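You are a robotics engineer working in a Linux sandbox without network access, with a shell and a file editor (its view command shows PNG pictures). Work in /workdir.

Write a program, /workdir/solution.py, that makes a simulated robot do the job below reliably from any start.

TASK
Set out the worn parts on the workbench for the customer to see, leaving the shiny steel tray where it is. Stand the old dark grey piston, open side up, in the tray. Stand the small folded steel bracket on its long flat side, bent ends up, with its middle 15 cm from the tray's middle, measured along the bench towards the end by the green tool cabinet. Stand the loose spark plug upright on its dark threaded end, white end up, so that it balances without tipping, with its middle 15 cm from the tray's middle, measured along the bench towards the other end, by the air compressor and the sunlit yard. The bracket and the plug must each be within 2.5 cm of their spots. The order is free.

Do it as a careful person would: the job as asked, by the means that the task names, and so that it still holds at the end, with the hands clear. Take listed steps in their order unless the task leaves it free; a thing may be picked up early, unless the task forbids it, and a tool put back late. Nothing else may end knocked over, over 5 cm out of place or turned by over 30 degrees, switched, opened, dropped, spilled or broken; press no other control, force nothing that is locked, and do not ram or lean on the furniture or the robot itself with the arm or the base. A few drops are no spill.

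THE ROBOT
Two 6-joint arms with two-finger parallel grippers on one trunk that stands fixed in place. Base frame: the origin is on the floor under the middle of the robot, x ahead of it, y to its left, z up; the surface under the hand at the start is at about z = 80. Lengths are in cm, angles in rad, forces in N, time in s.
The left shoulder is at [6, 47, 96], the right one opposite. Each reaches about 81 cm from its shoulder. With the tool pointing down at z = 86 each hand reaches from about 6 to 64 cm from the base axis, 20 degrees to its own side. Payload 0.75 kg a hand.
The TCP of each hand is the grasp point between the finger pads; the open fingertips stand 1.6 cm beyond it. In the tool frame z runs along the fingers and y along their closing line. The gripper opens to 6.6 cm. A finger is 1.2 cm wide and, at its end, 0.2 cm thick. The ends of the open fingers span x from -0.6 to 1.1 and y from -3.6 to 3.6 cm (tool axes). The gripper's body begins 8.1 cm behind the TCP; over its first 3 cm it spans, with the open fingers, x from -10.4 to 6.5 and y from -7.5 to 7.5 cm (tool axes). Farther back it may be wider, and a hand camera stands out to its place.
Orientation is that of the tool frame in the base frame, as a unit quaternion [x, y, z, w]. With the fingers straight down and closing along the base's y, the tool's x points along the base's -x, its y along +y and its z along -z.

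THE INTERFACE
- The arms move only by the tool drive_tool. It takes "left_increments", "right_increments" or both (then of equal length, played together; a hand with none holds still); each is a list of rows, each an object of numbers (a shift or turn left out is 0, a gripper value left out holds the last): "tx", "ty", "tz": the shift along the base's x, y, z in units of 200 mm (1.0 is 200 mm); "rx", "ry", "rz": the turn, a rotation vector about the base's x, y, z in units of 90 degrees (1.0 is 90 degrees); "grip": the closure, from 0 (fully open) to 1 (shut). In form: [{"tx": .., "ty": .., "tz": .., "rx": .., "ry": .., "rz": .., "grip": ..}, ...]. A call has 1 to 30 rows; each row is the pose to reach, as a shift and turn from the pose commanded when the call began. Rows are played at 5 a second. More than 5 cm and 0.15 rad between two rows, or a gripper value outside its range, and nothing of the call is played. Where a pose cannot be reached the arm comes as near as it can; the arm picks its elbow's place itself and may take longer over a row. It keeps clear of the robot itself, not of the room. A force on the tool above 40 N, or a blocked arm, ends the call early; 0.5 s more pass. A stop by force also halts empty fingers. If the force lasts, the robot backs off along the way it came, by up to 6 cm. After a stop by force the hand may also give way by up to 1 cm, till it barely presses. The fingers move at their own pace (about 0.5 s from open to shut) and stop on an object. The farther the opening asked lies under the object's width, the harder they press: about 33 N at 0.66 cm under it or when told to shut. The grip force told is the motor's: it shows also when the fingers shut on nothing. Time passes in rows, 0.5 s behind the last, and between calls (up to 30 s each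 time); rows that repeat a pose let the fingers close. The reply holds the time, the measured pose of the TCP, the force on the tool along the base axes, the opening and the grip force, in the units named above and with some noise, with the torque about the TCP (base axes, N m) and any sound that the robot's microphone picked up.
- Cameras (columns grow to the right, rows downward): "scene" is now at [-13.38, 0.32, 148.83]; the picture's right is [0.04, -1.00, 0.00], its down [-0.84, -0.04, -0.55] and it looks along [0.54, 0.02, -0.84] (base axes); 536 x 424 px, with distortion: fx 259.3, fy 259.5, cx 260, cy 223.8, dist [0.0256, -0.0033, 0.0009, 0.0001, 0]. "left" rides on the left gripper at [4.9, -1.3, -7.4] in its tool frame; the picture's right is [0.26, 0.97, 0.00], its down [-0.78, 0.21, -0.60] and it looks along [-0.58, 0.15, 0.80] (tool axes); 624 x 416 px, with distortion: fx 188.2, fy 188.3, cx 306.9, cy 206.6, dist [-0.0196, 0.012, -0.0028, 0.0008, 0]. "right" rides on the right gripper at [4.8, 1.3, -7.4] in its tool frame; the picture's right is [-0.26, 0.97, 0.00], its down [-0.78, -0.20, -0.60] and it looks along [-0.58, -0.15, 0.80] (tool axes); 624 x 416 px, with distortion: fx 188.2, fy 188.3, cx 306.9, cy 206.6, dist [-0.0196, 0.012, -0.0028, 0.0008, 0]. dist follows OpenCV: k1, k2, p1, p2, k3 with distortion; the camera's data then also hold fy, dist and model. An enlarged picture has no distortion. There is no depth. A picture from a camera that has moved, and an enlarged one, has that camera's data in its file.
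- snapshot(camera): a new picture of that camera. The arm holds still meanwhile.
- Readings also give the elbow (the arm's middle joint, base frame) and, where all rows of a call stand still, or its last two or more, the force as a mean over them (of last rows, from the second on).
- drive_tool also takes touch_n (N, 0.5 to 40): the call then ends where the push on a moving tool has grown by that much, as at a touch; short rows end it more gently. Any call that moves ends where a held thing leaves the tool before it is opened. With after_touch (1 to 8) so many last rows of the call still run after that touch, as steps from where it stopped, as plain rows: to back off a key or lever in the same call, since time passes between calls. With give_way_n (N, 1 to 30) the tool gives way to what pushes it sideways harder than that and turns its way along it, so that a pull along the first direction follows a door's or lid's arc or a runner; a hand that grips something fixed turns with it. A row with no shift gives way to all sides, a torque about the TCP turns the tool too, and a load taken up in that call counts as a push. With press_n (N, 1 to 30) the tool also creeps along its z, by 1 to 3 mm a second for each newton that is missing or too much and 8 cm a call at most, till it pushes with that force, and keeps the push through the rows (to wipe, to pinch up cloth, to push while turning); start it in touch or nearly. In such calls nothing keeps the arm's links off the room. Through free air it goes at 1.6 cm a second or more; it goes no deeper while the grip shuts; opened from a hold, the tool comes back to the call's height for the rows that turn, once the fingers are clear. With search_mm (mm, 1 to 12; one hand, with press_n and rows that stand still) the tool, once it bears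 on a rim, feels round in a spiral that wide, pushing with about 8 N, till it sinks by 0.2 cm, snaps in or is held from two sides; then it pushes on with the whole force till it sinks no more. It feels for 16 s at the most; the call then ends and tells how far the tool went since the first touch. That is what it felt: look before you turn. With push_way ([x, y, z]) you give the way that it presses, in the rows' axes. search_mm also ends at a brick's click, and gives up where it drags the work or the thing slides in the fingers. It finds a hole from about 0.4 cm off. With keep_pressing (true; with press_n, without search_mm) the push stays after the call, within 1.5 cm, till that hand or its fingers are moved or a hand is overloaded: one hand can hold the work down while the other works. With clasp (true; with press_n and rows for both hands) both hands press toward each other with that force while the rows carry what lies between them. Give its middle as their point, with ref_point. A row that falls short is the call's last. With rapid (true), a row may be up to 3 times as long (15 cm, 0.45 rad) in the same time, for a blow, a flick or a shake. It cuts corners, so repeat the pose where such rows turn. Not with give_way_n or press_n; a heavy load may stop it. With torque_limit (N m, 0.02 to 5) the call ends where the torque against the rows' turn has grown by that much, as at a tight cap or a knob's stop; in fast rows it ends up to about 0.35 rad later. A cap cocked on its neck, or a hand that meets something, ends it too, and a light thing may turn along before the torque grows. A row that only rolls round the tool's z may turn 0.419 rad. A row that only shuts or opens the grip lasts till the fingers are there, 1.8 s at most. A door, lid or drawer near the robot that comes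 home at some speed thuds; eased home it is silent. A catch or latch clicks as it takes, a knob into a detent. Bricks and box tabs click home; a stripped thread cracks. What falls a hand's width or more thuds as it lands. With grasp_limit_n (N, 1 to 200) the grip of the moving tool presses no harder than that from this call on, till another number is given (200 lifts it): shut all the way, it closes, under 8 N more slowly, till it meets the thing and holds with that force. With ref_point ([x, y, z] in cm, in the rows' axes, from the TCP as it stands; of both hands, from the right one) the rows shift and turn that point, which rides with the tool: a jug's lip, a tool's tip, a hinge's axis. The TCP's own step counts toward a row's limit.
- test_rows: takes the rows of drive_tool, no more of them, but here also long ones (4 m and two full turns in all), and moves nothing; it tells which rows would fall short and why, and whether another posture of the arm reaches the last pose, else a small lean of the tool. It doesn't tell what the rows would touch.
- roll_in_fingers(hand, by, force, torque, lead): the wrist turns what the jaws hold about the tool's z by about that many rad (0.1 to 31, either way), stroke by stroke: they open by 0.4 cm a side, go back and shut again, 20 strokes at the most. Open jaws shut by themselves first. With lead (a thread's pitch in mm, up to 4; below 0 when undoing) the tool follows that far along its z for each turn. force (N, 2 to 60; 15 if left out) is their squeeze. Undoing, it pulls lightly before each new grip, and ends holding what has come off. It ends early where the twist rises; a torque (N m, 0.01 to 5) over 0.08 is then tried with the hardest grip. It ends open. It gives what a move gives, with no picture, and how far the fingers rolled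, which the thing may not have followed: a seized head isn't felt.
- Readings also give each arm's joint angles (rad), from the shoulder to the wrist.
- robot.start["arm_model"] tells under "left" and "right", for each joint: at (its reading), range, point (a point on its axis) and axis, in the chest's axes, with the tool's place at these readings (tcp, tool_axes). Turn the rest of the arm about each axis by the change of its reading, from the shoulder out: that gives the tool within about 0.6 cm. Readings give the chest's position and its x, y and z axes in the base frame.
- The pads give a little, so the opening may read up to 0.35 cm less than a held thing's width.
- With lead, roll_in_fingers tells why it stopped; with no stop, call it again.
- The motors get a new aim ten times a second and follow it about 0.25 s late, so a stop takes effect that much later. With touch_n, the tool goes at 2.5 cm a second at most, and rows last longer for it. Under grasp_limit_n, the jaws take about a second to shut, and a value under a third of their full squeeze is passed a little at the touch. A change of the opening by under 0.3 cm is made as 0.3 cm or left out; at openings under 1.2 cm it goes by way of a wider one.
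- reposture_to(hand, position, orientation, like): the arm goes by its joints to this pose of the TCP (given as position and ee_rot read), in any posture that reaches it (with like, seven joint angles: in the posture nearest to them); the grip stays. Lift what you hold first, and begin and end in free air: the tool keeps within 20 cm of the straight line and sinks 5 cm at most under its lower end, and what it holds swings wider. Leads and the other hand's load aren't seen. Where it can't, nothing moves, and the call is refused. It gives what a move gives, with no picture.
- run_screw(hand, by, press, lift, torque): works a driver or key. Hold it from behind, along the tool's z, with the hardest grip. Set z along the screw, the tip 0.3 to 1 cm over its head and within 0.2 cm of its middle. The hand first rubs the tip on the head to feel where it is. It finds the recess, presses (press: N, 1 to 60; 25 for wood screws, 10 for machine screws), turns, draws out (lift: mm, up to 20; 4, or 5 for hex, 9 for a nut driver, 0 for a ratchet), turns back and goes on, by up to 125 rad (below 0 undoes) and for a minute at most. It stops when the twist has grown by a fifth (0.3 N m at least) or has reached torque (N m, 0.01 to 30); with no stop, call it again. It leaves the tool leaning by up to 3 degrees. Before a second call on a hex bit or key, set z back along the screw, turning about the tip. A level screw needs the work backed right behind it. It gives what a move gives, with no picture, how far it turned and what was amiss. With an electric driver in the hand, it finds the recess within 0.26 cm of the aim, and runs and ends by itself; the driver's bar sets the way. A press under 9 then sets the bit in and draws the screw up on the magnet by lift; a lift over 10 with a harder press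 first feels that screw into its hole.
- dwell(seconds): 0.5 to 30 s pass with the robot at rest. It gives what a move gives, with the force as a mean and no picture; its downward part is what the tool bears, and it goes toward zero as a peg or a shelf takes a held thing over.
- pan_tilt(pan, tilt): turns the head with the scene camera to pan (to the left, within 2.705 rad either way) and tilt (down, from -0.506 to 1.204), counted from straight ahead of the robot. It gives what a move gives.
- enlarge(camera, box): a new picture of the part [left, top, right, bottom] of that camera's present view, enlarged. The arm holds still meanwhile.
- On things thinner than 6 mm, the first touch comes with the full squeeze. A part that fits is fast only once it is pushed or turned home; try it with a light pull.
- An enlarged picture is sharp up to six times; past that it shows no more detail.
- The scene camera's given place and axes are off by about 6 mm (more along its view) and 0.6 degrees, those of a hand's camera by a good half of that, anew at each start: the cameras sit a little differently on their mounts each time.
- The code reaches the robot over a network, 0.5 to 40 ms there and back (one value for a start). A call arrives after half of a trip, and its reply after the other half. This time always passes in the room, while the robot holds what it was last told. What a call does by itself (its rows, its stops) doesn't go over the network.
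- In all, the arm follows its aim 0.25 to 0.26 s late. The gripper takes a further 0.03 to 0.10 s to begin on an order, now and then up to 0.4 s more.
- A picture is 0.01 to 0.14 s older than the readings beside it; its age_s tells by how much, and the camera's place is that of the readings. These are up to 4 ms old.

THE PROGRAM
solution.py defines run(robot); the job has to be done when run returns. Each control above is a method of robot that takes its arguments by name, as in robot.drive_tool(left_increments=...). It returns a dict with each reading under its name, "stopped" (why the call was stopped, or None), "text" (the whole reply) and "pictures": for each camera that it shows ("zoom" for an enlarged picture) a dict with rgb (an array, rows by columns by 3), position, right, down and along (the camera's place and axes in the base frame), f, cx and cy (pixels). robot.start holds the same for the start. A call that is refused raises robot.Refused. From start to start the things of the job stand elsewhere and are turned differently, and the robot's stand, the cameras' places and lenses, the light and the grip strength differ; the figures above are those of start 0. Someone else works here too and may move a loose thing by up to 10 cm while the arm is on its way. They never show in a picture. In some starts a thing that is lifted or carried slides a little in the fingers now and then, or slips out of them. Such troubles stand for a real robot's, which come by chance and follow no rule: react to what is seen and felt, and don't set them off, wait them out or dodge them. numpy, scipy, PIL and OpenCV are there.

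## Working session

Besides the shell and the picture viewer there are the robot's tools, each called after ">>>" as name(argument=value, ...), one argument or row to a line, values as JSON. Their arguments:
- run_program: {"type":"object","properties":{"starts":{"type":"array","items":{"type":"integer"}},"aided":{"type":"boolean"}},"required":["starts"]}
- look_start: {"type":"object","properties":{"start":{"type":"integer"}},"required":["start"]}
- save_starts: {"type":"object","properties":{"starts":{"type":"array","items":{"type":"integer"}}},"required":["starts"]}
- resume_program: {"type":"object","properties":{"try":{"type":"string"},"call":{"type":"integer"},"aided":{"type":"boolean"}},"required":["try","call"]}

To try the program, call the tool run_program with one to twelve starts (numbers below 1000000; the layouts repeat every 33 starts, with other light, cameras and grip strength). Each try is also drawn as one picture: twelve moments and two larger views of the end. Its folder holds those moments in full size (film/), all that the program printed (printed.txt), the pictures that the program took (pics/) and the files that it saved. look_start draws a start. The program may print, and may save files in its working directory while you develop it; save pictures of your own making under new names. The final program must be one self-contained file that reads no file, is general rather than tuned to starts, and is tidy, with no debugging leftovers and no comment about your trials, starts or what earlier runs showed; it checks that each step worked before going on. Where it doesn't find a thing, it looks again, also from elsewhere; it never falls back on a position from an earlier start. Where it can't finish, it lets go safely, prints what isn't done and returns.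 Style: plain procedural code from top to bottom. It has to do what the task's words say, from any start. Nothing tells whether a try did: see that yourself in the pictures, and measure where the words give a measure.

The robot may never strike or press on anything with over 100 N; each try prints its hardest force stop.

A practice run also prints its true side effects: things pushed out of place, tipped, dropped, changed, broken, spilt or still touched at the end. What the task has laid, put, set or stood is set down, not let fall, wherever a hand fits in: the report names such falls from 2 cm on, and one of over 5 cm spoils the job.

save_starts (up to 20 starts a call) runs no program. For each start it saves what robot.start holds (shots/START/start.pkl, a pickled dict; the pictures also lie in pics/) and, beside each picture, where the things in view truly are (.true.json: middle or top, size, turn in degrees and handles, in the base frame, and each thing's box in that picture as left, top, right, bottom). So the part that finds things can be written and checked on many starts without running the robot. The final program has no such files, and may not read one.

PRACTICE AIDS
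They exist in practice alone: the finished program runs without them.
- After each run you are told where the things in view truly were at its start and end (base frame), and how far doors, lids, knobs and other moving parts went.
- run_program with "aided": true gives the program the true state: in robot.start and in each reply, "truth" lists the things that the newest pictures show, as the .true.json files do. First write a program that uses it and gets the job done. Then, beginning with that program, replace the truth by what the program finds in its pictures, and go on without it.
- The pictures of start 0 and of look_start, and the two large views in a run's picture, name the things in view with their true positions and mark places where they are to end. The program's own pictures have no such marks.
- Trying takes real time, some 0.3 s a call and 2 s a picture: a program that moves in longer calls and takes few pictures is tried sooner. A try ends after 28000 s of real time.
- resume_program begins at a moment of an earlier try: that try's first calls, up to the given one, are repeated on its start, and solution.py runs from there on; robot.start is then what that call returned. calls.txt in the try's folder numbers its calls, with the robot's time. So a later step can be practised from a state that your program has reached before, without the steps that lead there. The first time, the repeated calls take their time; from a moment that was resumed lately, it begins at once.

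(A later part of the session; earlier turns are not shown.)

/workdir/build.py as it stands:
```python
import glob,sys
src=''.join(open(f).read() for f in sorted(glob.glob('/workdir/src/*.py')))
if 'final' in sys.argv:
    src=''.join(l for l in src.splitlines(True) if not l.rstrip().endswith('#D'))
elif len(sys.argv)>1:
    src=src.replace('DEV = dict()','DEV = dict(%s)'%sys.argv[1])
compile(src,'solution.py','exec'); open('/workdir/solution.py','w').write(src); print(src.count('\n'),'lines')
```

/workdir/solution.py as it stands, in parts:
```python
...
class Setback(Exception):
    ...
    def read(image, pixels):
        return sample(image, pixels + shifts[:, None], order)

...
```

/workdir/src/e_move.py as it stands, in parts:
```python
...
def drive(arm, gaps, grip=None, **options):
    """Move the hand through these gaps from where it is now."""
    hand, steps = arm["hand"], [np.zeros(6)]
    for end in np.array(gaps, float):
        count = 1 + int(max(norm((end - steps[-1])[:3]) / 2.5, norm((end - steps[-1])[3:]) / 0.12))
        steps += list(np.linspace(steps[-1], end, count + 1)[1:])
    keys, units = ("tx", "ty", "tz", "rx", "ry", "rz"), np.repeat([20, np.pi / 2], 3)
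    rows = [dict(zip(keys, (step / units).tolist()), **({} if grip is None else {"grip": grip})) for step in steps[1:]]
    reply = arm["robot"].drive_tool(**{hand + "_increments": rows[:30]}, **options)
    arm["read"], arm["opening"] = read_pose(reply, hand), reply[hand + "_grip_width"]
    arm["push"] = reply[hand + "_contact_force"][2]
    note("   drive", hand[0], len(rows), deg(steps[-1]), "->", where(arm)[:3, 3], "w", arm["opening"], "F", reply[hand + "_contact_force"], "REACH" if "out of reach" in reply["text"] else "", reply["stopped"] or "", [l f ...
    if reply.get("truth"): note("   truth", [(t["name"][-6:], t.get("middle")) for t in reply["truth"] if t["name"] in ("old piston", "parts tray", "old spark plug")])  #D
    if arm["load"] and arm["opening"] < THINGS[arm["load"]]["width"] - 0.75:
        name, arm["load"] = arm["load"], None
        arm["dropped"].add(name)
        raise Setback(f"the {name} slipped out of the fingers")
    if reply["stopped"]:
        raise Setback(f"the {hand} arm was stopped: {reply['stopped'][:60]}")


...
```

```bash
cd /workdir; cat src/f_job.py
```

```text
# ---------------------------------------------------------------- looking over the bench

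def enlarged(robot, wide, point, half_width):
    """The head camera's close view of a point; half_width is the tangent of half its angle."""
    half, size = half_width * wide["f"] * [1, 0.79], np.array(wide["rgb"].shape[1::-1])
    middle = np.clip(project(wide, point), half, size - half - 1)
    box = np.r_[middle - half, middle + half].astype(int).tolist()
    return as_view(robot.enlarge(camera="scene", box=box)["pictures"]["zoom"])


def look_around(arms, bench, name):
    """Look for a thing from above the bench, in the part of a hand camera's view that the fingers leave free."""
    for arm in arms.values():
        side, thing = np.sign(SHOULDER[arm["hand"]][1]), None
        for x, lean in ((30, 0), (36, 12), (44, 20), (55, 25)):
            travel(arm, bench, frame([x, side * 18, BENCH + 26], tool(0, lean)), 10)
            view = locate(arm, bench)
            thing = view["located"] and search(join_map([dict(view, rgb=view["rgb"][:140])]), name, bench)
            if thing:
                break
        park(arm, bench)
        if thing:
            return thing
    return None


def find_again(bench, thing):
    """A thing brought into line with the map near where it was, either end first."""
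    x, y, yaw = thing["place"]
    ways = [resting(thing["name"], thing["rest"], (x, y, (yaw + half) % 360), thing["floor"]) for half in (0, 180)]
    return max((refine(bench, way, (4, 2, 1)) for way in ways), key=lambda way: way["score"])


def changes(bench, name):
    """Where a thing can be: where it was last seen for sure, and where the map has changed since. None at first."""
    if name not in bench["last_sure"]:
        return None
    rgb, pose = bench["last_sure"][name]
    changed = blur(np.abs(np.log(bench["rgb"] + 12) - np.log(rgb + 12)).max(2), 3) > 0.12
    outline_then = cv2.convexHull(project(bench, body(name, pose)).astype(np.int32))
    return ~shrink(cv2.fillConvexPoly(changed.astype(np.uint8), outline_then, 1) == 0, 5)


def survey(robot, arms, bench):
    """Map the bench anew and find the things on it: where they are expected, else anywhere, else from elsewhere."""
    def sure(thing):
        return credit(thing, bench["doubts"]) >= rest_of(thing).sure

    robot.pan_tilt(pan=0, tilt=0.88)
    wide = as_view(robot.snapshot(camera="scene")["pictures"]["scene"])
    tiles = [enlarged(robot, wide, [x, y, BENCH], 0.23) for x in (30, 48, 68) for y in (-27, 0, 27)]
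    bench.update(join_map(tiles), wide=wide)
    things = bench["things"]
    for name in THINGS:
        thing = find_again(bench, things.pop(name)) if name in things else None
        note(" expected", name, thing and (thing["rest"], thing["place"], round(thing["score"], 2)))  #D
        if not thing or not sure(thing):
            thing = search(bench, name, bench, changes(bench, name))
        if name in DEV.get("blind", []): DEV["blind"].remove(name); thing = None  #D
        if DEV.get("resume") and name not in bench["last_sure"] and not thing: thing = search(bench, name, bench, ~shrink(bench["wood"], 21) & (norm(map_points() - [45, 0, 80], axis=2) < 24))  #D
        if thing:
            things[name] = right_way_up(bench, thing) if name == "piston" and is_round(thing) else thing
            if sure(thing) or name not in bench["last_sure"]:
                bench["last_sure"][name] = bench["rgb"], thing["pose"]
            keep("survey_" + name, bench, name, thing["pose"])  #D
    for name in THINGS:
        if name not in things and (thing := look_around(arms, bench, name)):
            things[name] = thing
    note("survey", {n: (t["rest"], t["place"].round(2).tolist(), round(t["score"], 2)) for n, t in bench["things"].items()})  #D


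def goal_spots(bench):
    """The parts' spots. The grain runs along the bench; the green cabinet is at its left end, the yard at its right."""
    field, wood = edge_field(bench, 1.0), shrink(bench["wood"], 9)
    angle = 0.5 * np.arctan2(field[1][wood].sum(), -field[0][wood].sum())
    middle, leftward = bench["things"]["tray"]["place"][:2], np.array([-np.sin(angle), np.cos(angle)])
    return {"piston": middle, "bracket": middle + SPACING * leftward, "plug": middle - SPACING * leftward}


def unfinished(bench):
    """The parts that are not seen standing on their spots."""
    things = bench["things"]
    if "tray" not in things:
        return list(PARTS)
    spots = goal_spots(bench)

    def done(name):
        thing = things.get(name)
        if not thing or thing["rest"] != "upright" or thing["score"] < rest_of(thing).sure - FAIR:
            return False
        spot = thing["place"][:2]
        return in_tray(things, spot, 2.2) if name == "piston" else norm(spot - spots[name]) < 1.8

    return [name for name in PARTS if not done(name)]


# ---------------------------------------------------------------- taking a part up and setting it down

def plan_for(bench, name, held=None):
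    """The best plan that brings a part to its spot; failing that, one that lays it where there is such a plan;
    failing that, if the hands can hardly get at it, a way to drag it into the open."""
    thing, spot, heights = bench["things"][name], goal_spots(bench)[name], relief(bench["things"], name)
    sight = (spot - bench["pose"][:2, 3]) / norm(spot - bench["pose"][:2, 3])

    def blindness(pose):
        """The plug's swing in the fingers shows where the head looks along their closing line, if they hold it
        from the side."""
        return 2 * (1 - abs(pose[:2, 1] @ sight)) + 5 * max(-pose[2, 2] - 0.7, 0) if name == "plug" else 0

    @lru_cache
    def stopovers(x, y):
        rest = "lying" if thing["rest"] == "inverted" else thing["rest"]
        poses = [resting(name, rest, (x, y, yaw)) for yaw in range(0, 360, 30)]
        onward = [best_plan(ways_to_take(pose, heights), goals[::2], heights) for pose in poses]
        return [dict(pose, cost=lambda _, cost=plan["cost"]: cost) for pose, plan in zip(poses, onward) if plan]

    floor = TRAY_FLOOR if name == "piston" else BENCH
    goals = [dict(resting(name, "upright", (*spot, yaw), floor), cost=blindness) for yaw in range(0, 360, 15)]
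    if name in DEV.get("drag", []) and not held: DEV["drag"].remove(name); return way_to_drag(thing, heights, bench["top"], bench["tried"])  #D
    for awkward in (False, True):
        ways = [held] if held else ways_to_take(thing, heights, bench["tried"], awkward)
        plan = best_plan(ways, goals, heights)
        for x, y, _ in bare_spots(bench, 6, [36, 0.8 * spot[1]])[:12] if ways else []:
            plan = plan or best_plan(ways, stopovers(x, y), heights)
        note("PLAN", name, awkward, plan and (plan["hand"], plan["goal"]["rest"], plan["goal"]["place"].round(1).tolist(), "lean", np.degrees(np.arccos(-0.99999 * plan["pose"][2, 2])).round(), np.degrees(np.arccos(-0.99999 * (plan["goal"]["pose"] @ plan["grip"])[2, 2])).round(), round(plan["cost"], 2)))  #D
        if plan:
            return plan
    return None if held or len(ways) > 4 else way_to_drag(thing, heights, bench["top"], bench["tried"])


def confirm(view, bench, name):
    """Check in a hand's view that a part rests where it is thought to, and note its exact place."""
    thing = bench["things"][name]
    seen = refine(view, thing, (4, 2, 1))
    note("  seen", name, seen["place"] - thing["place"], seen["score"])  #D
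    keep("seen_" + name, view, name, seen["pose"])  #D
    if seen["score"] < 0.35:
        bench["doubts"].append(thing)
        raise Setback(f"the {name} is not as expected")
    bench["things"][name] = seen
    return seen["pose"]


def line_up(arm, bench, plan, height):
    """Come in along the fingers, following the part in the hand's camera, to so far over the planned pose.
    Returns that pose for the part as it is seen from there."""
    bench["things"][plan["name"]] = plan["thing"]
    travel(arm, bench, backed(plan["pose"], 5), 3.5)
    set_fingers(arm, plan["opening"])
    view = locate(arm, bench)
    if not view["located"]:
        raise Setback(f"the {arm['hand']} hand could not tell where it is")
    settle(arm, backed(confirm(view, bench, plan["name"]) @ plan["grip"], height), 0.25)
    return confirm(locate(arm, bench), bench, plan["name"]) @ plan["grip"]


def drag(arm, bench, plan):
    """Press the shut fingertips on the part, draw it along and lift them off."""
    note("DRAG", plan["name"], plan["hand"], plan["shift"], plan["pose"][:3, 2], plan["pose"][:3, 1])  #D
    settle(arm, line_up(arm, bench, plan, 1.5), 0.15)
    way = np.r_[np.zeros(10), np.linspace(0, 1, 20)]
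    drive(arm, np.outer(way, [*plan["shift"], 0, 0, 0]), press_n=3, push_way=[0, 0, -1])
    settle(arm, raised(where(arm), 3), 0.8)


def take(arm, bench, plan):
    """Bring the open fingers around the part and close them."""
    name, thing = plan["name"], plan["thing"]
    above = min(body(name, thing["pose"])[:, 2].max() - thing["floor"] + 0.5, 5)
    target = line_up(arm, bench, plan, above)
    settle(arm, backed(target, above / 2), 0.25)
    settle(arm, raised(target, 0.5), 0.2)
    settle(arm, target, 0.15)
    ease(arm)
    note("  at pick", deg(gap(where(arm), target)))  #D
    arm["grip"] = plan["grip"] @ inv(target) @ where(arm)
    set_fingers(arm, 0)
    if abs(arm["opening"] - THINGS[name]["width"]) > 0.6:
        raise Setback(f"the fingers did not close on the {name}")
    arm["load"] = name


def off_fingers(view, hand, level):
    """Where a view shows no edges of the nearly shut hand, save those against something white."""
    points, mask = hand_points(1.0)[0], np.ones(view["rgb"].shape[:2], np.uint8)
    for side in (-1, 1):
        half = project(view, placed(hand, points[side * points[:, 1] > 0]))
        cv2.fillConvexPoly(mask, cv2.convexHull(half.astype(np.int32)), 0)
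    white = np.log(blur(view["rgb"], 1.0)[..., 2] + 6) > level + 0.3
    return shrink(mask, 11) | ~shrink(~white, 7)


def measure_plug(arm, bench):
    """Find how the plug sits in the fingers, from the hand's camera and the head's together."""
    near = locate(arm, bench)
    hand, hold = where(arm), frame(THINGS["plug"]["hold"])
    guess = hand @ inv(arm["grip"])
    far = enlarged(arm["robot"], bench["wide"], placed(guess, [0, 0, 3.3]), 0.1)
    far.update(level=bench["level"], mask=off_fingers(far, hand, bench["level"]))

    def poses_of(x):
        pose = nudged(guess @ hold, x[:3], [x[3], x[4], 0]) @ inv(hold)
        return pose, pose @ frame(0.4 * np.tanh(x[5]) * UP)     # the cameras may differ a little on its height

    def moved(across, along, swing):
        return [*hand[:3, :3] @ [across, 0, along], *swing * hand[:2, 1], 0]

    def fitted(starts):
        return fit([near, far], "plug", poses_of, starts, [0.3, 0.3, 0.3, 0.08, 0.08, 0.5], (4, 2.2, 1.2))

    x, scores = fitted([moved(0, 0, swing) for swing in (0, -0.2, 0.2)])
    if scores[0] < 0.28 or scores[1] < 0.38:    # it may have slid far between the pads, or swung about their line
        note("  measure first", x[:3], np.degrees(x[3:5]), x[5], np.array(scores))  #D
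        field, slides = edge_field(far, 3), np.mgrid[-2:2.1:0.3, -0.8:2.1:0.25].reshape(2, -1).T
        trials = []
        for swing in np.arange(-1.2, 1.3, 0.08):
            pixels = project(far, [poses_of(moved(*slide, swing))[0][:3, 3] for slide in [(0, 0), *slides]])
            likes = likeness(far, field, "plug", poses_of(moved(0, 0, swing))[0], pixels[1:] - pixels[0])
            trials.append((likes.max(), moved(*slides[likes.argmax()], swing)))
        x, scores = max((x, scores), fitted([x for _, x in sorted(trials)[-5:]]), key=lambda result: sum(result[1]))
    pose = poses_of(x)[0]
    keep("near", near, "plug", pose); keep("far", far, "plug", poses_of(x)[1])  #D
    note("  measure", x[:3], np.degrees(x[3:5]), x[5], np.array(scores), "at", pose[:3, 3], "tilt", np.degrees(pose[:2, 2]))  #D
    if scores[0] < 0.2 or scores[1] < 0.3 or not near["located"]:
        raise Setback("the plug could not be made out in the fingers")
    arm["grip"] = inv(pose) @ hand
    return pose


def balance(arm, bench, goal):
    """Bring the held plug down on its spot, till it bears on the bench and is seen to be plumb."""
    down = False
    for height in (1.5, 0.8) + 6 * (0.6,):
        held = measure_plug(arm, bench)
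        tilt, axis = np.arccos(min(held[2, 2], 1)), np.cross(held[:3, 2], UP)
        if down and tilt < 0.06 and held[2, 3] < BENCH + 0.5:
            return
        if tilt > 0.2:
            break
        target = frame(goal["pose"][:3, 3], matrix(axis) @ held[:3, :3]) @ arm["grip"]
        down = tilt < 0.03 and norm(held[:3, 3] - goal["pose"][:3, 3]) < 1.2
        if down:
            lower(arm, target[2, 3], 1.5)
        else:
            settle(arm, raised(target, height), 0.2)
    raise Setback("the plug does not stand plumb")


def set_down(arm, bench, goal):
    """Carry the held part to the goal and let it down till it rests; if it has slid, that is sooner than expected."""
    target = goal["pose"] @ arm["grip"]
    travel(arm, bench, target, 2.4)
    if goal["name"] == "plug" and goal["rest"] == "upright":
        balance(arm, bench, goal)
    else:
        for height in (2, 0.8):
            locate(arm, bench)
            settle(arm, raised(target, height), 0.25, slack=4)
        lower(arm, target[2, 3], 1.5)


def put(arm, bench, goal):
    """Set the held part down, by a new plan where it has moved in the fingers, and let go."""
    name = arm["load"]
    for tries_left in range(4, -1, -1):
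        try:
            set_down(arm, bench, goal)
            break
        except Setback as setback:
            held = dict(hand=arm["hand"], pose=where(arm), grip=arm["grip"], cost=0)
            plan = tries_left and arm["load"] and plan_for(bench, name, held)
            if not plan:
                raise
            print(setback)
            note("SETBACK (held)", setback)  #D
            goal = plan["goal"]
    spot = (where(arm) @ inv(arm["grip"]) @ inv(rest_of(goal).pose))[:2, 3]
    arm["load"], bench["things"][name] = None, resting(name, goal["rest"], (*spot, goal["place"][2]), goal["floor"])
    set_fingers(arm, OPEN)
    if name == "plug":                          # to the head, one that has toppled away from it looks much the same
        confirm(locate(arm, bench), bench, name)


def clear_hand(arm, bench):
    """Set down whatever the hand still holds, right there; open it and park it."""
    if name := arm["load"]:
        lower(arm, where(arm)[2, 3] + BENCH - body(name, where(arm) @ inv(arm["grip"]))[:, 2].min(), 5)
        arm["load"], bench["things"][name]["pose"] = None, where(arm) @ inv(arm["grip"])
    if arm["opening"] < OPEN - 0.5:
        set_fingers(arm, min(arm["opening"] + 2, OPEN))
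    park(arm, bench)


# ---------------------------------------------------------------- the job

def next_plan(arms, bench, todo):
    """A plan for the first part that has one. A part that fell onto its spot is set down again where that can be."""
    fallen = [name for name in PARTS if name not in todo and any(name in arm["dropped"] for arm in arms.values())]
    tries = [way["name"] for way in bench["tried"]]
    for name in sorted(fallen + todo, key=lambda name: tries.count(name) // 3):
        for arm in arms.values():
            arm["dropped"].discard(name)
        plan = {name, "tray"} <= set(bench["things"]) and plan_for(bench, name)
        if plan and (name in todo or "goal" in plan):
            return plan
    return None


def run(robot):
    arms = {hand: new_arm(robot, hand) for hand in SHOULDER}
    bench, todo, idle = dict(things={}, last_sure={}, doubts=[], tried=[]), list(PARTS), 0
    for rounds_left in range(20, -1, -1):
        try:
            for arm in arms.values():
                clear_hand(arm, bench)
            survey(robot, arms, bench)
            todo = unfinished(bench)
            plan = rounds_left > 2 and next_plan(arms, bench, todo)
            if not plan:
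                idle += 1
                if not todo or idle > 2:
                    break
                continue
            arm = arms[plan["hand"]]
            bench["tried"].append(plan)
            if not arm["calibrated"]:
                calibrate(arm, bench)
            if "shift" in plan:
                drag(arm, bench, plan)
            else:
                take(arm, bench, plan)
                put(arm, bench, plan["goal"])
        except (Setback, robot.Refused) as setback:
            print(setback)
            note("SETBACK", setback)  #D
    print("Not done: " + ", ".join(todo) if todo else "All three parts stand on their spots.")
```

```bash
cd /workdir; sed -i 's/t.get("middle")/t.get("centre")/' src/e_move.py; python build.py resume=1; ls runs | tail -30; grep -o '"name": "[^"]*"' shots/*/pics/000_scene.true.json | cut -d: -f2- | sort | uniq -c | head -30
```

```text
1109 lines
018_start100
018_start101
018_start102
018_start103
018_start92
018_start93
018_start94
018_start95
018_start96
018_start97
018_start98
018_start99
019_start101
020_start101
021_start90
022_start90
023_start88
024_start89
025_start101
025_start94
026_start104
026_start105
026_start106
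026_start107
026_start108
026_start109
027_start88
028_start88
029_start91
030_start90
     33 "name": "bolt dish"
      7 "name": "left bench drawer"
     33 "name": "old piston"
     33 "name": "old spark plug"
     33 "name": "parts tray"
     33 "name": "right bench drawer"
      2 "name": "scouring pad"
      5 "name": "spark plug"
     33 "name": "steel bracket"
      1 "name": "wire brush"
     33 "name": "workbench"
```

>>> resume_program(
  try="017_start91",
  call=685,
  aided=true,
)

```text
start 91: the program ran to its end; ended at 1130 s after 120 calls; force stops 0; side effects: old piston was let fall 5 cm into its place; picture: runs/031_start91/film.png
truly, at the start (base frame, cm): old piston middle [32.9, 7.8, 81.8], turned -167.0 degrees; bolt dish top [57.9, -8.9, 80.4], turned -90.0 degrees; steel bracket middle [39.3, -1.2, 81.0], turned -90.0 degrees; workbench top [73.0, 12.5, 80.0], turned -90.0 degrees; old spark plug middle [36.4, -18.0, 80.8], turned -90.0 degrees; parts tray middle [57.9, -8.9, 81.2], turned -90.0 degrees; right bench drawer middle [38.9, -12.5, 67.0], slid to 0.0 (shut 0.0, open 34.0)
truly, at the end (base frame, cm): old piston middle [56.6, -8.6, 82.2], turned 94.0 degrees; bolt dish top [56.8, -8.7, 80.4], turned -97.0 degrees; steel bracket middle [57.6, 6.0, 81.0], turned -77.0 degrees; workbench top [73.0, 12.5, 80.0], turned -90.0 degrees; old spark plug middle [56.5, -23.6, 83.3], turned 165.0 degrees; left bench drawer middle [38.9, 40.5, 67.0], slid to 0.0 (shut 0.0, open 34.0)
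truly, parts that move: right bench drawer slides from 0 (shut) to 340 (open) mm: 0 at the start, 0 to 0 on the way, 0 at the end; left bench drawer slides from 0 (shut) to 340 (open) mm: 0 at the start, 0 to 0 on the way, 0 at the end
All three parts stand on their spots.
```

```bash
cd /workdir; ls runs/031_start91 | head -30; grep -n -A200 "DRAG" runs/031_start91/log.txt | cut -c1-220 | head -70
```

```text
calls.txt
film
film.png
k01_survey_tray.png
k02_survey_piston.png
k03_survey_bracket.png
k04_survey_plug.png
k05_seen_plug.png
k06_seen_plug.png
k07_survey_tray.png
k08_survey_piston.png
k09_survey_bracket.png
k10_survey_plug.png
k11_seen_plug.png
k12_seen_plug.png
k13_near.png
k14_far.png
k15_near.png
k16_far.png
k17_near.png
k18_far.png
k19_near.png
k20_far.png
k21_seen_plug.png
k22_survey_tray.png
k23_survey_piston.png
k24_survey_bracket.png
k25_survey_plug.png
log.txt
pics
27:   59 DRAG plug right [-5.53  2.33  0.  ] [ 0.    0.34 -0.94] [-1.  0.  0.]
28-   59  travel right 21 [ 32.96 -26.89  87.81] [ 52.3  -20.78  89.44] min x 32.96
29-   59   settle 0 [ 0.  0.  0.  0.  0. -0.]
30-   59    drive r 6 [ 5.02  1.43  0.21  5.35  1.1  24.74] -> [ 37.85 -25.28  87.95] w 6.6 F [-11.0, -6.7, -0.8]   []
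31-   59    truth [('piston', [57.3, -9.0, 82.2]), ('k plug', [51.6, -17.6, 80.8]), ('s tray', [57.5, -9.0, 81.2])]
32-   59    off [ 0.13 -0.18  0.07 -0.29  0.53  0.19]
33-   59    drive r 6 [ 5.8   1.65  0.48  6.7  -2.86 26.51] -> [ 43.77 -23.66  88.27] w 6.6 F [-13.2, -6.4, -0.4]   []
34-   59    truth [('piston', [57.3, -9.0, 82.2]), ('k plug', [51.6, -17.6, 80.8]), ('s tray', [57.5, -9.0, 81.2])]
35-   59    off [-0.12  0.03  0.16 -0.13 -0.53  0.56]
36-   59    drive r 6 [ 6.24  2.13  0.85  7.65 -9.2  27.84] -> [ 50.06 -21.39  89.01] w 6.6 F [-15.4, -5.5, -0.9]   []
37-   59    truth [('piston', [57.3, -9.0, 82.2]), ('k plug', [51.6, -17.6, 80.8]), ('s tray', [57.5, -9.0, 81.2])]
38-   59    off [-0.05 -0.14  0.11 -0.02 -0.37 -0.3 ]
39-   59    drive r 2 [ 2.24  0.61  0.43  2.59 -4.62  8.91] -> [ 52.21 -20.82  89.34] w 6.6 F [-16.5, -7.0, -0.4]   []
40-   59    truth [('piston', [57.3, -9.0, 82.2]), ('k plug', [51.6, -17.6, 80.8]), ('s tray', [57.5, -9.0, 81.2])]
41-   59    off [ 0.09  0.04  0.1   0.05 -0.38 -0.15]
42-   59   settle 0 [ 0.09  0.04  0.1   0.05 -0.38 -0.15]
43-   59    drive r 5 [0. 0. 0. 0. 0. 0.] -> [ 52.29 -20.78  89.36] w 0.0 F [-4.9, -2.5, 2.8]   []
44-   59    truth [('piston', [57.3, -9.0, 82.2]), ('k plug', [51.6, -17.6, 80.8]), ('s tray', [57.5, -9.0, 81.2])]
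45-   61   locate (353, 392) change [-0.18 -1.09 -0.5  -4.11  1.85  1.35]
46-   61   seen plug [-0.04  0.06 -1.2 ] 0.67
47-   61    drive r 1 [ 0.08  1.28 -1.5   2.08 -1.21 -1.41] -> [ 52.4  -20.81  87.99] w 0.0 F [2.2, -0.2, 5.9]   []
48-   61    truth [('piston', [57.3, -9.0, 82.2]), ('k plug', [51.6, -17.6, 80.8]), ('s tray', [57.5, -9.0, 81.2])]
49-   61    drive r 1 [-0.12  0.98 -1.5   1.47 -0.52 -0.96] -> [ 52.33 -19.78  86.36] w 0.0 F [3.5, 1.3, 6.0]   []
50-   61    truth [('piston', [57.3, -9.0, 82.2]), ('k plug', [51.6, -17.6, 80.8]), ('s tray', [57.5, -9.0, 81.2])]
51-   61    drive r 1 [-0.09  0.32 -0.42  0.    0.    0.  ] -> [ 52.21 -19.51  85.92] w 0.0 F [2.5, 1.1, 5.8]   []
52-   61    truth [('piston', [57.3, -9.0, 82.2]), ('k plug', [51.6, -17.6, 80.8]), ('s tray', [57.5, -9.0, 81.2])]
53-   61   settle 3 [ 0.03  0.05  0.02  0.42 -0.17 -0.24]
54-   63   locate (233, 264) change [-0.09  0.11 -0.04  0.22 -0.06  0.57]
55-   63   seen plug [ 0.01 -0.01  0.55] 0.71
56-   63    drive r 1 [ 0.19  0.56 -1.42  0.    0.    0.  ] -> [ 51.98 -18.89  84.24] w 0.0 F [-14.9, -6.7, 3.1]   []
57-   63    truth [('piston', [57.3, -9.0, 82.2]), ('k plug', [51.6, -17.6, 80.8]), ('s tray', [57.5, -9.0, 81.2])]
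58-   63    drive r 1 [ 0.29 -0.03  0.2   0.53 -0.73 -0.47] -> [ 52.39 -18.69  84.34] w 0.0 F [0.4, -0.3, 3.3]   []
59-   63    truth [('piston', [57.3, -9.0, 82.2]), ('k plug', [51.6, -17.6, 80.8]), ('s tray', [57.5, -9.0, 81.2])]
60-   63    drive r 1 [-0.12 -0.23  0.1   0.    0.    0.  ] -> [ 52.21 -18.89  83.97] w 0.0 F [8.5, 4.6, 1.6]   []
61-   63    truth [('piston', [57.3, -9.0, 82.2]), ('k plug', [51.6, -17.6, 80.8]), ('s tray', [57.5, -9.0, 81.2])]
62-   63    drive r 1 [ 0.06 -0.03  0.47  0.    0.    0.  ] -> [ 52.21 -18.97  83.95] w 0.0 F [6.8, 3.3, -1.9]   []
63-   63    truth [('piston', [57.3, -9.0, 82.2]), ('k plug', [51.6, -17.6, 80.8]), ('s tray', [57.5, -9.0, 81.2])]
64-   63    drive r 1 [0.06 0.05 0.49 0.   0.   0.  ] -> [ 52.06 -19.04  83.95] w 0.0 F [2.9, 2.8, -4.1]   []
65-   63    truth [('piston', [57.3, -9.0, 82.2]), ('k plug', [51.6, -17.6, 80.8]), ('s tray', [57.5, -9.0, 81.2])]
66-   63    drive r 1 [0.21 0.12 0.49 0.   0.   0.  ] -> [ 52.14 -19.    84.33] w 0.0 F [-5.2, -2.2, -5.6]   []
67-   63    truth [('piston', [57.3, -9.0, 82.2]), ('k plug', [51.6, -17.6, 80.8]), ('s tray', [57.5, -9.0, 81.2])]
68-   63    drive r 1 [ 0.13  0.08  0.11  0.01 -0.98 -0.03] -> [ 52.29 -19.02  84.37] w 0.0 F [5.4, 2.2, -2.6]   []
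69-   63    truth [('piston', [57.3, -9.0, 82.2]), ('k plug', [51.6, -17.6, 80.8]), ('s tray', [57.5, -9.0, 81.2])]
70-   63   settle 7 [-0.02  0.1   0.07  0.17 -0.51  0.07]
71-   63    drive r 30 [-5.53  2.33  0.    0.    0.    0.  ] -> [ 48.09 -16.71  82.63] w 0.0 F [16.7, 5.3, 7.3]   []
72-   63    truth [('piston', [56.6, -8.6, 82.2]), ('k plug', [46.7, -16.4, 80.8]), ('s tray', [56.8, -8.7, 81.2])]
73-   63    drive r 2 [0. 0. 3. 0. 0. 0.] -> [ 46.74 -16.93  83.01] w 0.0 F [-0.6, 0.5, -9.5]   []
74-   63    truth [('piston', [56.6, -8.6, 82.2]), ('k plug', [45.7, -16.7, 80.8]), ('s tray', [56.8, -8.7, 81.2])]
75-   63    drive r 2 [1.35 0.22 2.62 0.   0.   0.  ] -> [ 48.19 -16.48  85.66] w 0.0 F [-1.9, -0.5, -7.3]   []
76-   63    truth [('piston', [56.6, -8.6, 82.2]), ('k plug', [45.7, -16.7, 80.8]), ('s tray', [56.8, -8.7, 81.2])]
77-   63   settle 2 [-0.1  -0.23 -0.03  1.36 -2.65 -0.52]
78-   63    drive r 5 [0. 0. 0. 0. 0. 0.] -> [ 48.24 -16.48  85.76] w 2.01 F [5.9, 4.1, -5.8]   []
79-   63    truth [('piston', [56.6, -8.6, 82.2]), ('k plug', [45.7, -16.7, 80.8]), ('s tray', [56.8, -8.7, 81.2])]
80-   63  travel right 23 [ 48.24 -16.48  89.17] [ 22. -42. 108.] min x 22.0
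81-   63    drive r 2 [0.   0.   3.41 0.   0.   0.  ] -> [ 48.25 -16.51  88.95] w 2.01 F [-0.1, 0.5, -8.0]   []
82-   63    truth [('piston', [56.6, -8.6, 82.2]), ('k plug', [45.7, -16.7, 80.8]), ('s tray', [56.8, -8.7, 81.2])]
83-   63   settle 1 [-0.01  0.03  0.22  0.17 -0.18  0.05]
84-   63    drive r 7 [-10.05  -7.91   2.62  -9.2   12.13 -13.48] -> [ 38.84 -23.83  92.95] w 2.01 F [12.0, 7.3, -3.2]   []
85-   63    truth [('piston', [56.6, -8.6, 82.2]), ('k plug', [45.7, -16.7, 80.8]), ('s tray', [56.8, -8.7, 81.2])]
86-   63    off [-0.64 -0.59 -1.38  0.09  1.22 -0.34]
87-   63    drive r 7 [ -8.33  -7.71   4.8   -8.1    5.11 -16.3 ] -> [ 30.54 -31.62  98.36] w 2.01 F [11.2, 5.8, 0.8]   []
88-   63    truth [('piston', [56.6, -8.6, 82.2]), ('k plug', [45.7, -16.7, 80.8]), ('s tray', [56.8, -8.7, 81.2])]
89-   63    off [-0.03  0.08 -0.61 -0.12  0.58 -0.53]
90-   63    drive r 6 [ -5.6   -6.28   5.48  -6.16  -2.67 -20.31] -> [ 24.99 -37.82 104.28] w 2.01 F [7.5, 5.0, 2.2]   []
91-   63    truth [('piston', [56.6, -8.6, 82.2]), ('k plug', [45.7, -16.7, 80.8])]
92-   63    off [-0.05 -0.08 -0.44  0.45  0.21  0.04]
93-   63    drive r 4 [ -2.99  -4.18   3.72  -2.23  -4.76 -16.85] -> [ 21.85 -41.95 107.79] w 2.01 F [1.8, 2.0, -7.3]   []
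94-   63    truth [('piston', [56.6, -8.6, 82.2]), ('k plug', [45.7, -16.7, 80.8])]
95-   63    off [ 0.15 -0.05  0.21  0.46 -0.27 -0.02]
96-   63   settle 0 [ 0.15 -0.05  0.21  0.46 -0.27 -0.02]
```

View /workdir/runs/031_start91/film.png

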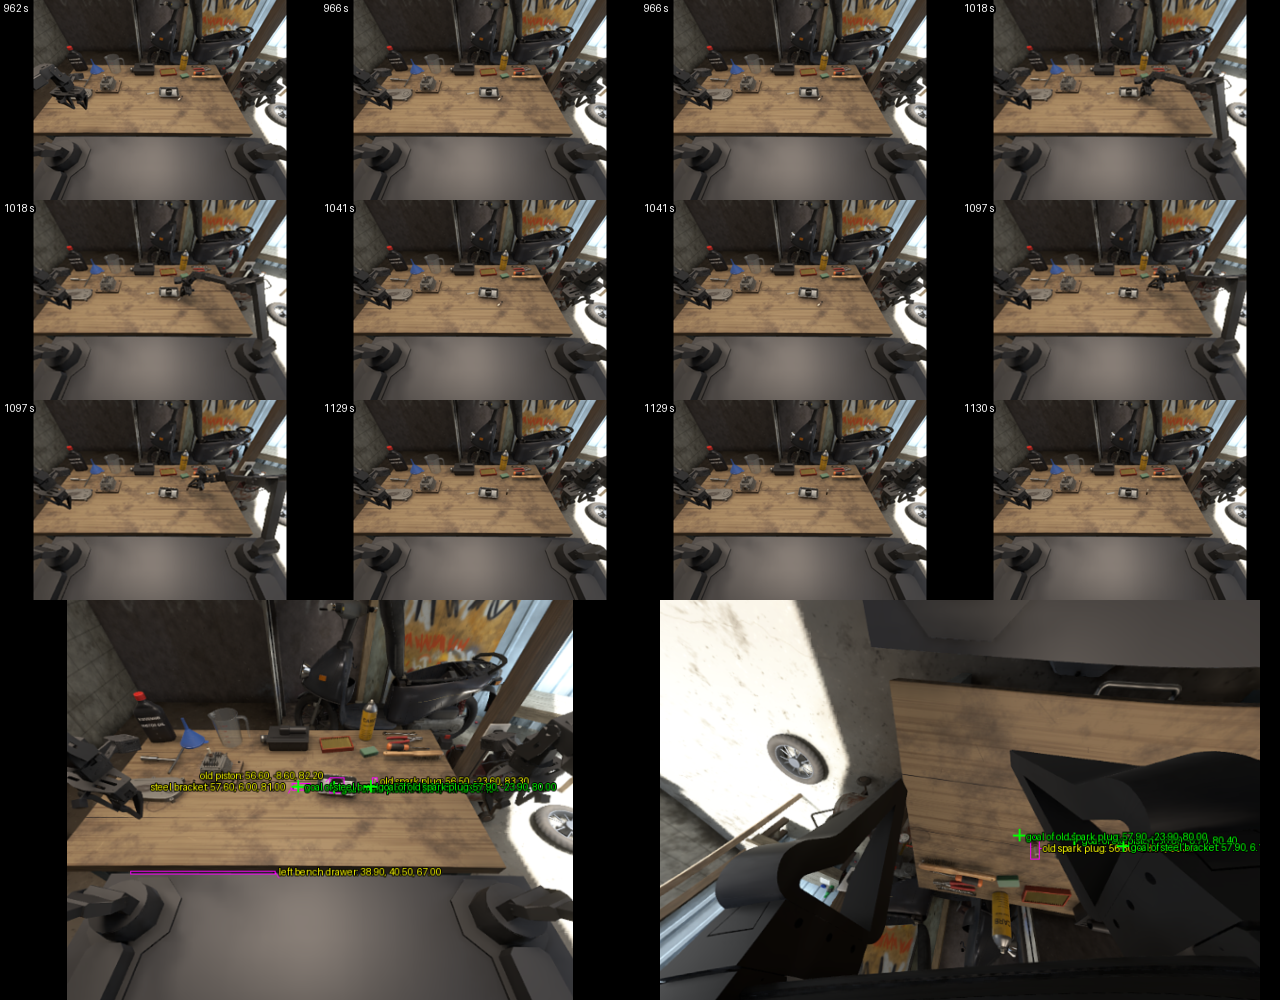

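```bash
cd /workdir; cp -r src src_v5; python build.py final; awk 'length>120{print FILENAME": "FNR": "length}' solution.py; grep -n "#D\|DEV\|note(\|keep(\|pickle\|open(" solution.py; python -m pyflakes solution.py 2>&1 | head; python - <<'E'
import ast,re
s=open('solution.py').read(); t=ast.parse(s)
names=[n.name for n in t.body if isinstance(n,(ast.FunctionDef,ast.ClassDef))]+[x.id for n in t.body if isinstance(n,ast.Assign) for x in n.targets if isinstance(x,ast.Name)]
for n in t.body:
    if isinstance(n,(ast.Import,ast.ImportFrom)): names+=[a.asname or a.name for a in n.names]
print([n for n in names if len(re.findall(r'\b'+n+r'\b',s))<2])
for f in ast.walk(t):
    if isinstance(f,ast.FunctionDef):
        st={x.id for x in ast.walk(f) if isinstance(x,ast.Name) and isinstance(x.ctx,ast.Store)}|{a.arg for a in f.args.args}
        ld={x.id for x in ast.walk(f) if isinstance(x,ast.Name) and isinstance(x.ctx,ast.Load)}
        if st-ld-{'_'}: print(f.name, st-ld-{'_'})
E
```

```text
1067 lines
python3.13: No module named pyflakes
['run']
```

>>> run_program(
  starts=[110,111,112,113,114,115,116,117,118,119,120,121],
)

```text
start 110: the program ran to its end; ended at 267 s after 229 calls; force stops 0; side effects: none; picture: runs/032_start110/film.png
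truly, at the start (base frame, cm): old piston middle [34.0, 3.9, 81.8], turned -2.0 degrees; bolt dish top [49.3, -11.3, 80.4], turned -90.0 degrees; steel bracket middle [37.1, 20.4, 81.0], turned -90.0 degrees; workbench top [73.0, 17.5, 80.0], turned -90.0 degrees; old spark plug middle [36.4, -13.0, 80.8], turned -90.0 degrees; parts tray middle [49.3, -11.3, 81.2], turned -90.0 degrees; right bench drawer middle [38.9, -7.5, 67.0], slid to 0.0 (shut 0.0, open 34.0)
truly, at the end (base frame, cm): old piston middle [49.3, -10.9, 82.2], turned -58.0 degrees; bolt dish top [49.3, -11.3, 80.4], turned -90.0 degrees; steel bracket middle [49.1, 3.7, 81.0], turned -62.0 degrees; workbench top [73.0, 17.5, 80.0], turned -90.0 degrees; old spark plug middle [49.1, -26.3, 83.3], turned 59.0 degrees; left bench drawer middle [38.9, 45.5, 67.0], slid to 0.0 (shut 0.0, open 34.0)
truly, parts that move: right bench drawer slides from 0 (shut) to 340 (open) mm: 0 at the start, 0 to 0 on the way, 0 at the end; left bench drawer slides from 0 (shut) to 340 (open) mm: 0 at the start, 0 to 0 on the way, 0 at the end
the piston is not as expected
All three parts stand on their spots.

start 111: the program ran to its end; ended at 269 s after 226 calls; force stops 0; side effects: none; picture: runs/032_start111/film.png
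truly, at the start (base frame, cm): old piston middle [36.5, -3.3, 81.8], turned 2.0 degrees; bolt dish top [54.9, 5.2, 80.4], turned -90.0 degrees; steel bracket middle [37.3, 25.5, 81.0], turned -90.0 degrees; workbench top [73.0, 17.5, 80.0], turned -90.0 degrees; old spark plug middle [36.4, -13.0, 80.8], turned -90.0 degrees; right bench drawer middle [38.9, -7.5, 67.0], slid to 0.0 (shut 0.0, open 34.0); parts tray middle [54.9, 5.2, 81.2], turned -90.0 degrees
truly, at the end (base frame, cm): old piston middle [54.9, 5.0, 82.2], turned -31.0 degrees; bolt dish top [54.9, 5.2, 80.4], turned -90.0 degrees; steel bracket middle [54.8, 20.4, 81.0], turned -59.0 degrees; workbench top [73.0, 17.5, 80.0], turned -90.0 degrees; old spark plug middle [55.0, -10.0, 83.3], turned 60.0 degrees; left bench drawer middle [38.9, 45.5, 67.0], slid to 0.0 (shut 0.0, open 34.0)
truly, parts that move: right bench drawer slides from 0 (shut) to 340 (open) mm: 0 at the start, 0 to 0 on the way, 0 at the end; left bench drawer slides from 0 (shut) to 340 (open) mm: 0 at the start, 0 to 0 on the way, 0 at the end
the piston is not as expected
All three parts stand on their spots.

start 112: the program ran to its end; ended at 234 s after 217 calls; force stops 0; side effects: none; picture: runs/032_start112/film.png
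truly, at the start (base frame, cm): old piston middle [30.9, 4.5, 81.8], turned 78.0 degrees; bolt dish top [50.1, 3.2, 80.4], turned -90.0 degrees; steel bracket middle [33.2, 24.3, 81.0], turned -90.0 degrees; workbench top [73.0, 17.5, 80.0], turned -90.0 degrees; old spark plug middle [36.4, -13.0, 80.8], turned -90.0 degrees; parts tray middle [50.1, 3.2, 81.2], turned -90.0 degrees; right bench drawer middle [38.9, -7.5, 67.0], slid to 0.0 (shut 0.0, open 34.0); spark plug middle [65.0, 47.0, 91.2], turned -90.0 degrees
truly, at the end (base frame, cm): old piston middle [49.9, 3.0, 82.2], turned 63.0 degrees; bolt dish top [50.1, 3.2, 80.4], turned -90.0 degrees; steel bracket middle [50.2, 17.9, 81.0], turned -75.0 degrees; workbench top [73.0, 17.5, 80.0], turned -90.0 degrees; old spark plug middle [49.9, -11.7, 83.3], turned 62.0 degrees; left bench drawer middle [38.9, 45.5, 67.0], slid to 0.0 (shut 0.0, open 34.0)
truly, parts that move: right bench drawer slides from 0 (shut) to 340 (open) mm: 0 at the start, 0 to 0 on the way, 0 at the end; left bench drawer slides from 0 (shut) to 340 (open) mm: 0 at the start, 0 to 0 on the way, 0 at the end
All three parts stand on their spots.

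start 113: the program ran to its end; ended at 306 s after 280 calls; force stops 0; side effects: none; picture: runs/032_start113/film.png
truly, at the start (base frame, cm): old piston middle [28.0, 13.1, 81.8], turned 76.0 degrees; bolt dish top [55.9, -6.1, 80.4], turned -90.0 degrees; steel bracket middle [39.2, 0.1, 81.0], turned -90.0 degrees; workbench top [73.0, 17.5, 80.0], turned -90.0 degrees; old spark plug middle [36.4, -13.0, 80.8], turned -90.0 degrees; parts tray middle [55.9, -6.1, 81.2], turned -90.0 degrees; right bench drawer middle [38.9, -7.5, 67.0], slid to 0.0 (shut 0.0, open 34.0)
truly, at the end (base frame, cm): old piston middle [55.9, -5.8, 82.2], turned 5.0 degrees; bolt dish top [55.9, -6.1, 80.4], turned -90.0 degrees; steel bracket middle [56.0, 8.7, 81.0], turned -59.0 degrees; workbench top [73.0, 17.5, 80.0], turned -90.0 degrees; old spark plug middle [55.7, -21.3, 83.3], turned 63.0 degrees; left bench drawer middle [38.9, 45.5, 67.0], slid to 0.0 (shut 0.0, open 34.0)
truly, parts that move: right bench drawer slides from 0 (shut) to 340 (open) mm: 0 at the start, 0 to 0 on the way, 0 at the end; left bench drawer slides from 0 (shut) to 340 (open) mm: 0 at the start, 0 to 0 on the way, 0 at the end
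the fingers did not close on the piston
All three parts stand on their spots.

start 114: the program ran to its end; ended at 242 s after 219 calls; force stops 0; side effects: none; picture: runs/032_start114/film.png
truly, at the start (base frame, cm): old piston middle [40.9, -6.4, 81.8], turned 144.0 degrees; bolt dish top [59.3, -5.4, 80.4], turned -90.0 degrees; steel bracket middle [28.2, 0.8, 81.0], turned -90.0 degrees; workbench top [73.0, 17.5, 80.0], turned -90.0 degrees; old spark plug middle [36.4, -13.0, 80.8], turned -90.0 degrees; parts tray middle [59.3, -5.4, 81.2], turned -90.0 degrees; right bench drawer middle [38.9, -7.5, 67.0], slid to 0.0 (shut 0.0, open 34.0)
truly, at the end (base frame, cm): old piston middle [59.3, -5.3, 82.2], turned 175.0 degrees; bolt dish top [59.3, -5.4, 80.4], turned -90.0 degrees; steel bracket middle [59.2, 9.7, 81.0], turned -44.0 degrees; workbench top [73.0, 17.5, 80.0], turned -90.0 degrees; old spark plug middle [59.1, -20.4, 83.3], turned 46.0 degrees
truly, parts that move: right bench drawer slides from 0 (shut) to 340 (open) mm: 0 at the start, 0 to 0 on the way, 0 at the end; left bench drawer slides from 0 (shut) to 340 (open) mm: 0 at the start, 0 to 0 on the way, 0 at the end
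All three parts stand on their spots.

start 115: the program ran to its end; ended at 271 s after 255 calls; force stops 0; side effects: none; picture: runs/032_start115/film.png
truly, at the start (base frame, cm): old piston middle [37.4, -10.6, 81.8], turned -146.0 degrees; bolt dish top [59.0, -1.9, 80.4], turned -90.0 degrees; steel bracket middle [45.2, 3.8, 81.0], turned -90.0 degrees; workbench top [78.0, 12.5, 80.0], turned -90.0 degrees; old spark plug middle [41.4, -18.0, 80.8], turned -90.0 degrees; parts tray middle [59.0, -1.9, 81.2], turned -90.0 degrees; right bench drawer middle [43.9, -12.5, 67.0], slid to 0.0 (shut 0.0, open 34.0)
truly, at the end (base frame, cm): old piston middle [59.4, -1.7, 82.2], turned -100.0 degrees; bolt dish top [58.9, -2.0, 80.4], turned -90.0 degrees; steel bracket middle [59.0, 12.7, 81.0], turned -59.0 degrees; workbench top [78.0, 12.5, 80.0], turned -90.0 degrees; old spark plug middle [59.0, -16.7, 83.3], turned 44.0 degrees
truly, parts that move: right bench drawer slides from 0 (shut) to 340 (open) mm: 0 at the start, 0 to 0 on the way, 0 at the end; left bench drawer slides from 0 (shut) to 340 (open) mm: 0 at the start, 0 to 0 on the way, 0 at the end
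All three parts stand on their spots.

start 116: the program ran to its end; ended at 248 s after 223 calls; force stops 0; side effects: none; picture: runs/032_start116/film.png
truly, at the start (base frame, cm): old piston middle [35.6, 3.1, 81.8], turned -137.0 degrees; bolt dish top [56.8, 2.5, 80.4], turned -90.0 degrees; steel bracket middle [28.7, 21.3, 81.0], turned -90.0 degrees; workbench top [73.0, 17.5, 80.0], turned -90.0 degrees; old spark plug middle [36.4, -13.0, 80.8], turned -90.0 degrees; right bench drawer middle [38.9, -7.5, 67.0], slid to 0.0 (shut 0.0, open 34.0); parts tray middle [56.8, 2.5, 81.2], turned -90.0 degrees
truly, at the end (base frame, cm): old piston middle [56.5, 2.6, 82.2], turned -150.0 degrees; bolt dish top [56.8, 2.5, 80.4], turned -90.0 degrees; steel bracket middle [57.1, 17.0, 81.0], turned -42.0 degrees; workbench top [73.0, 17.5, 80.0], turned -90.0 degrees; old spark plug middle [56.9, -12.4, 83.3], turned 46.0 degrees
truly, parts that move: right bench drawer slides from 0 (shut) to 340 (open) mm: 0 at the start, 0 to 0 on the way, 0 at the end; left bench drawer slides from 0 (shut) to 340 (open) mm: 0 at the start, 0 to 0 on the way, 0 at the end
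All three parts stand on their spots.

start 117: the program ran to its end; ended at 396 s after 356 calls; force stops 0; side effects: none; picture: runs/032_start117/film.png
truly, at the start (base frame, cm): old piston middle [39.9, -6.7, 81.8], turned -153.0 degrees; bolt dish top [63.2, -5.5, 80.4], turned -90.0 degrees; steel bracket middle [40.2, 9.4, 81.0], turned -90.0 degrees; workbench top [73.0, 12.5, 80.0], turned -90.0 degrees; old spark plug middle [36.4, -18.0, 80.8], turned -90.0 degrees; parts tray middle [63.2, -5.5, 81.2], turned -90.0 degrees; right bench drawer middle [38.9, -12.5, 67.0], slid to 0.0 (shut 0.0, open 34.0); left bench drawer middle [38.9, 40.5, 67.0], slid to 0.0 (shut 0.0, open 34.0)
truly, at the end (base frame, cm): old piston middle [62.8, -5.4, 82.2], turned 102.0 degrees; bolt dish top [63.2, -5.5, 80.4], turned -90.0 degrees; steel bracket middle [63.4, 9.3, 81.0], turned -44.0 degrees; workbench top [73.0, 12.5, 80.0], turned -90.0 degrees; old spark plug middle [63.0, -20.7, 83.3], turned 46.0 degrees
truly, parts that move: right bench drawer slides from 0 (shut) to 340 (open) mm: 0 at the start, 0 to 0 on the way, 0 at the end; left bench drawer slides from 0 (shut) to 340 (open) mm: 0 at the start, 0 to 0 on the way, 0 at the end
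the piston slipped out of the fingers
the fingers did not close on the piston
the piston slipped out of the fingers
All three parts stand on their spots.

start 118: the program ran to its end; ended at 269 s after 239 calls; force stops 0; side effects: none; picture: runs/032_start118/film.png
truly, at the start (base frame, cm): old piston middle [30.0, 4.2, 81.8], turned -135.0 degrees; bolt dish top [61.6, -4.3, 80.4], turned -90.0 degrees; steel bracket middle [39.5, 22.2, 81.0], turned -90.0 degrees; workbench top [73.0, 17.5, 80.0], turned -90.0 degrees; old spark plug middle [36.4, -13.0, 80.8], turned -90.0 degrees; right bench drawer middle [38.9, -7.5, 67.0], slid to 0.0 (shut 0.0, open 34.0); parts tray middle [61.6, -4.3, 81.2], turned -90.0 degrees
truly, at the end (base frame, cm): old piston middle [61.7, -4.0, 82.2], turned 153.0 degrees; bolt dish top [61.5, -4.4, 80.4], turned -90.0 degrees; steel bracket middle [61.6, 10.2, 81.0], turned -43.0 degrees; workbench top [73.0, 17.5, 80.0], turned -90.0 degrees; old spark plug middle [61.8, -19.3, 83.3], turned 49.0 degrees; left bench drawer middle [38.9, 45.5, 67.0], slid to 0.0 (shut 0.0, open 34.0)
truly, parts that move: right bench drawer slides from 0 (shut) to 340 (open) mm: 0 at the start, 0 to 0 on the way, 0 at the end; left bench drawer slides from 0 (shut) to 340 (open) mm: 0 at the start, 0 to 0 on the way, 0 at the end
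All three parts stand on their spots.

start 119: the program ran to its end; ended at 247 s after 223 calls; force stops 0; side effects: none; picture: runs/032_start119/film.png
truly, at the start (base frame, cm): old piston middle [26.6, -11.9, 81.8], turned -55.0 degrees; bolt dish top [51.5, -9.3, 80.4], turned -90.0 degrees; steel bracket middle [30.7, 17.6, 81.0], turned -90.0 degrees; workbench top [73.0, 12.5, 80.0], turned -90.0 degrees; old spark plug middle [36.4, -18.0, 80.8], turned -90.0 degrees; parts tray middle [51.5, -9.3, 81.2], turned -90.0 degrees; right bench drawer middle [38.9, -12.5, 67.0], slid to 0.0 (shut 0.0, open 34.0); left bench drawer middle [38.9, 40.5, 67.0], slid to 0.0 (shut 0.0, open 34.0)
truly, at the end (base frame, cm): old piston middle [51.7, -9.5, 82.2], turned -9.0 degrees; bolt dish top [51.5, -9.3, 80.4], turned -90.0 degrees; steel bracket middle [51.5, 5.5, 81.0], turned -44.0 degrees; workbench top [73.0, 12.5, 80.0], turned -90.0 degrees; old spark plug middle [51.4, -24.0, 83.3], turned 62.0 degrees
truly, parts that move: right bench drawer slides from 0 (shut) to 340 (open) mm: 0 at the start, 0 to 0 on the way, 0 at the end; left bench drawer slides from 0 (shut) to 340 (open) mm: 0 at the start, 0 to 0 on the way, 0 at the end
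All three parts stand on their spots.

start 120: the program ran to its end; ended at 248 s after 214 calls; force stops 0; side effects: none; picture: runs/032_start120/film.png
truly, at the start (base frame, cm): old piston middle [26.0, -4.7, 81.8], turned -50.0 degrees; bolt dish top [54.6, -9.8, 80.4], turned -90.0 degrees; steel bracket middle [33.7, 18.4, 81.0], turned -90.0 degrees; workbench top [73.0, 12.5, 80.0], turned -90.0 degrees; old spark plug middle [36.4, -18.0, 80.8], turned -90.0 degrees; parts tray middle [54.6, -9.8, 81.2], turned -90.0 degrees; right bench drawer middle [38.9, -12.5, 67.0], slid to 0.0 (shut 0.0, open 34.0)
truly, at the end (base frame, cm): old piston middle [54.5, -9.8, 82.2], turned -49.0 degrees; bolt dish top [54.6, -9.8, 80.4], turned -90.0 degrees; steel bracket middle [54.5, 5.1, 81.0], turned -47.0 degrees; workbench top [73.0, 12.5, 80.0], turned -90.0 degrees; old spark plug middle [54.3, -24.8, 83.3], turned 61.0 degrees; left bench drawer middle [38.9, 40.5, 67.0], slid to 0.0 (shut 0.0, open 34.0)
truly, parts that move: right bench drawer slides from 0 (shut) to 340 (open) mm: 0 at the start, 0 to 0 on the way, 0 at the end; left bench drawer slides from 0 (shut) to 340 (open) mm: 0 at the start, 0 to 0 on the way, 0 at the end
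All three parts stand on their spots.

start 121: the program ran to its end; ended at 284 s after 262 calls; force stops 0; side effects: none; picture: runs/032_start121/film.png
truly, at the start (base frame, cm): old piston middle [42.6, 1.0, 81.8], turned 123.0 degrees; bolt dish top [54.5, -7.4, 80.4], turned -90.0 degrees; steel bracket middle [35.1, 15.2, 81.0], turned -90.0 degrees; workbench top [73.0, 17.5, 80.0], turned -90.0 degrees; old spark plug middle [36.4, -13.0, 80.8], turned -90.0 degrees; parts tray middle [54.5, -7.4, 81.2], turned -90.0 degrees; right bench drawer middle [38.9, -7.5, 67.0], slid to 0.0 (shut 0.0, open 34.0)
truly, at the end (base frame, cm): old piston middle [54.3, -7.6, 82.2], turned 123.0 degrees; bolt dish top [54.5, -7.4, 80.4], turned -90.0 degrees; steel bracket middle [54.8, 7.4, 81.0], turned -75.0 degrees; workbench top [73.0, 17.5, 80.0], turned -90.0 degrees; old spark plug middle [54.4, -22.5, 83.3], turned 59.0 degrees; left bench drawer middle [38.9, 45.5, 67.0], slid to 0.0 (shut 0.0, open 34.0)
truly, parts that move: right bench drawer slides from 0 (shut) to 340 (open) mm: 0 at the start, 0 to 0 on the way, 0 at the end; left bench drawer slides from 0 (shut) to 340 (open) mm: 0 at the start, 0 to 0 on the way, 0 at the end
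the left hand did not get where it should
All three parts stand on their spots.
```

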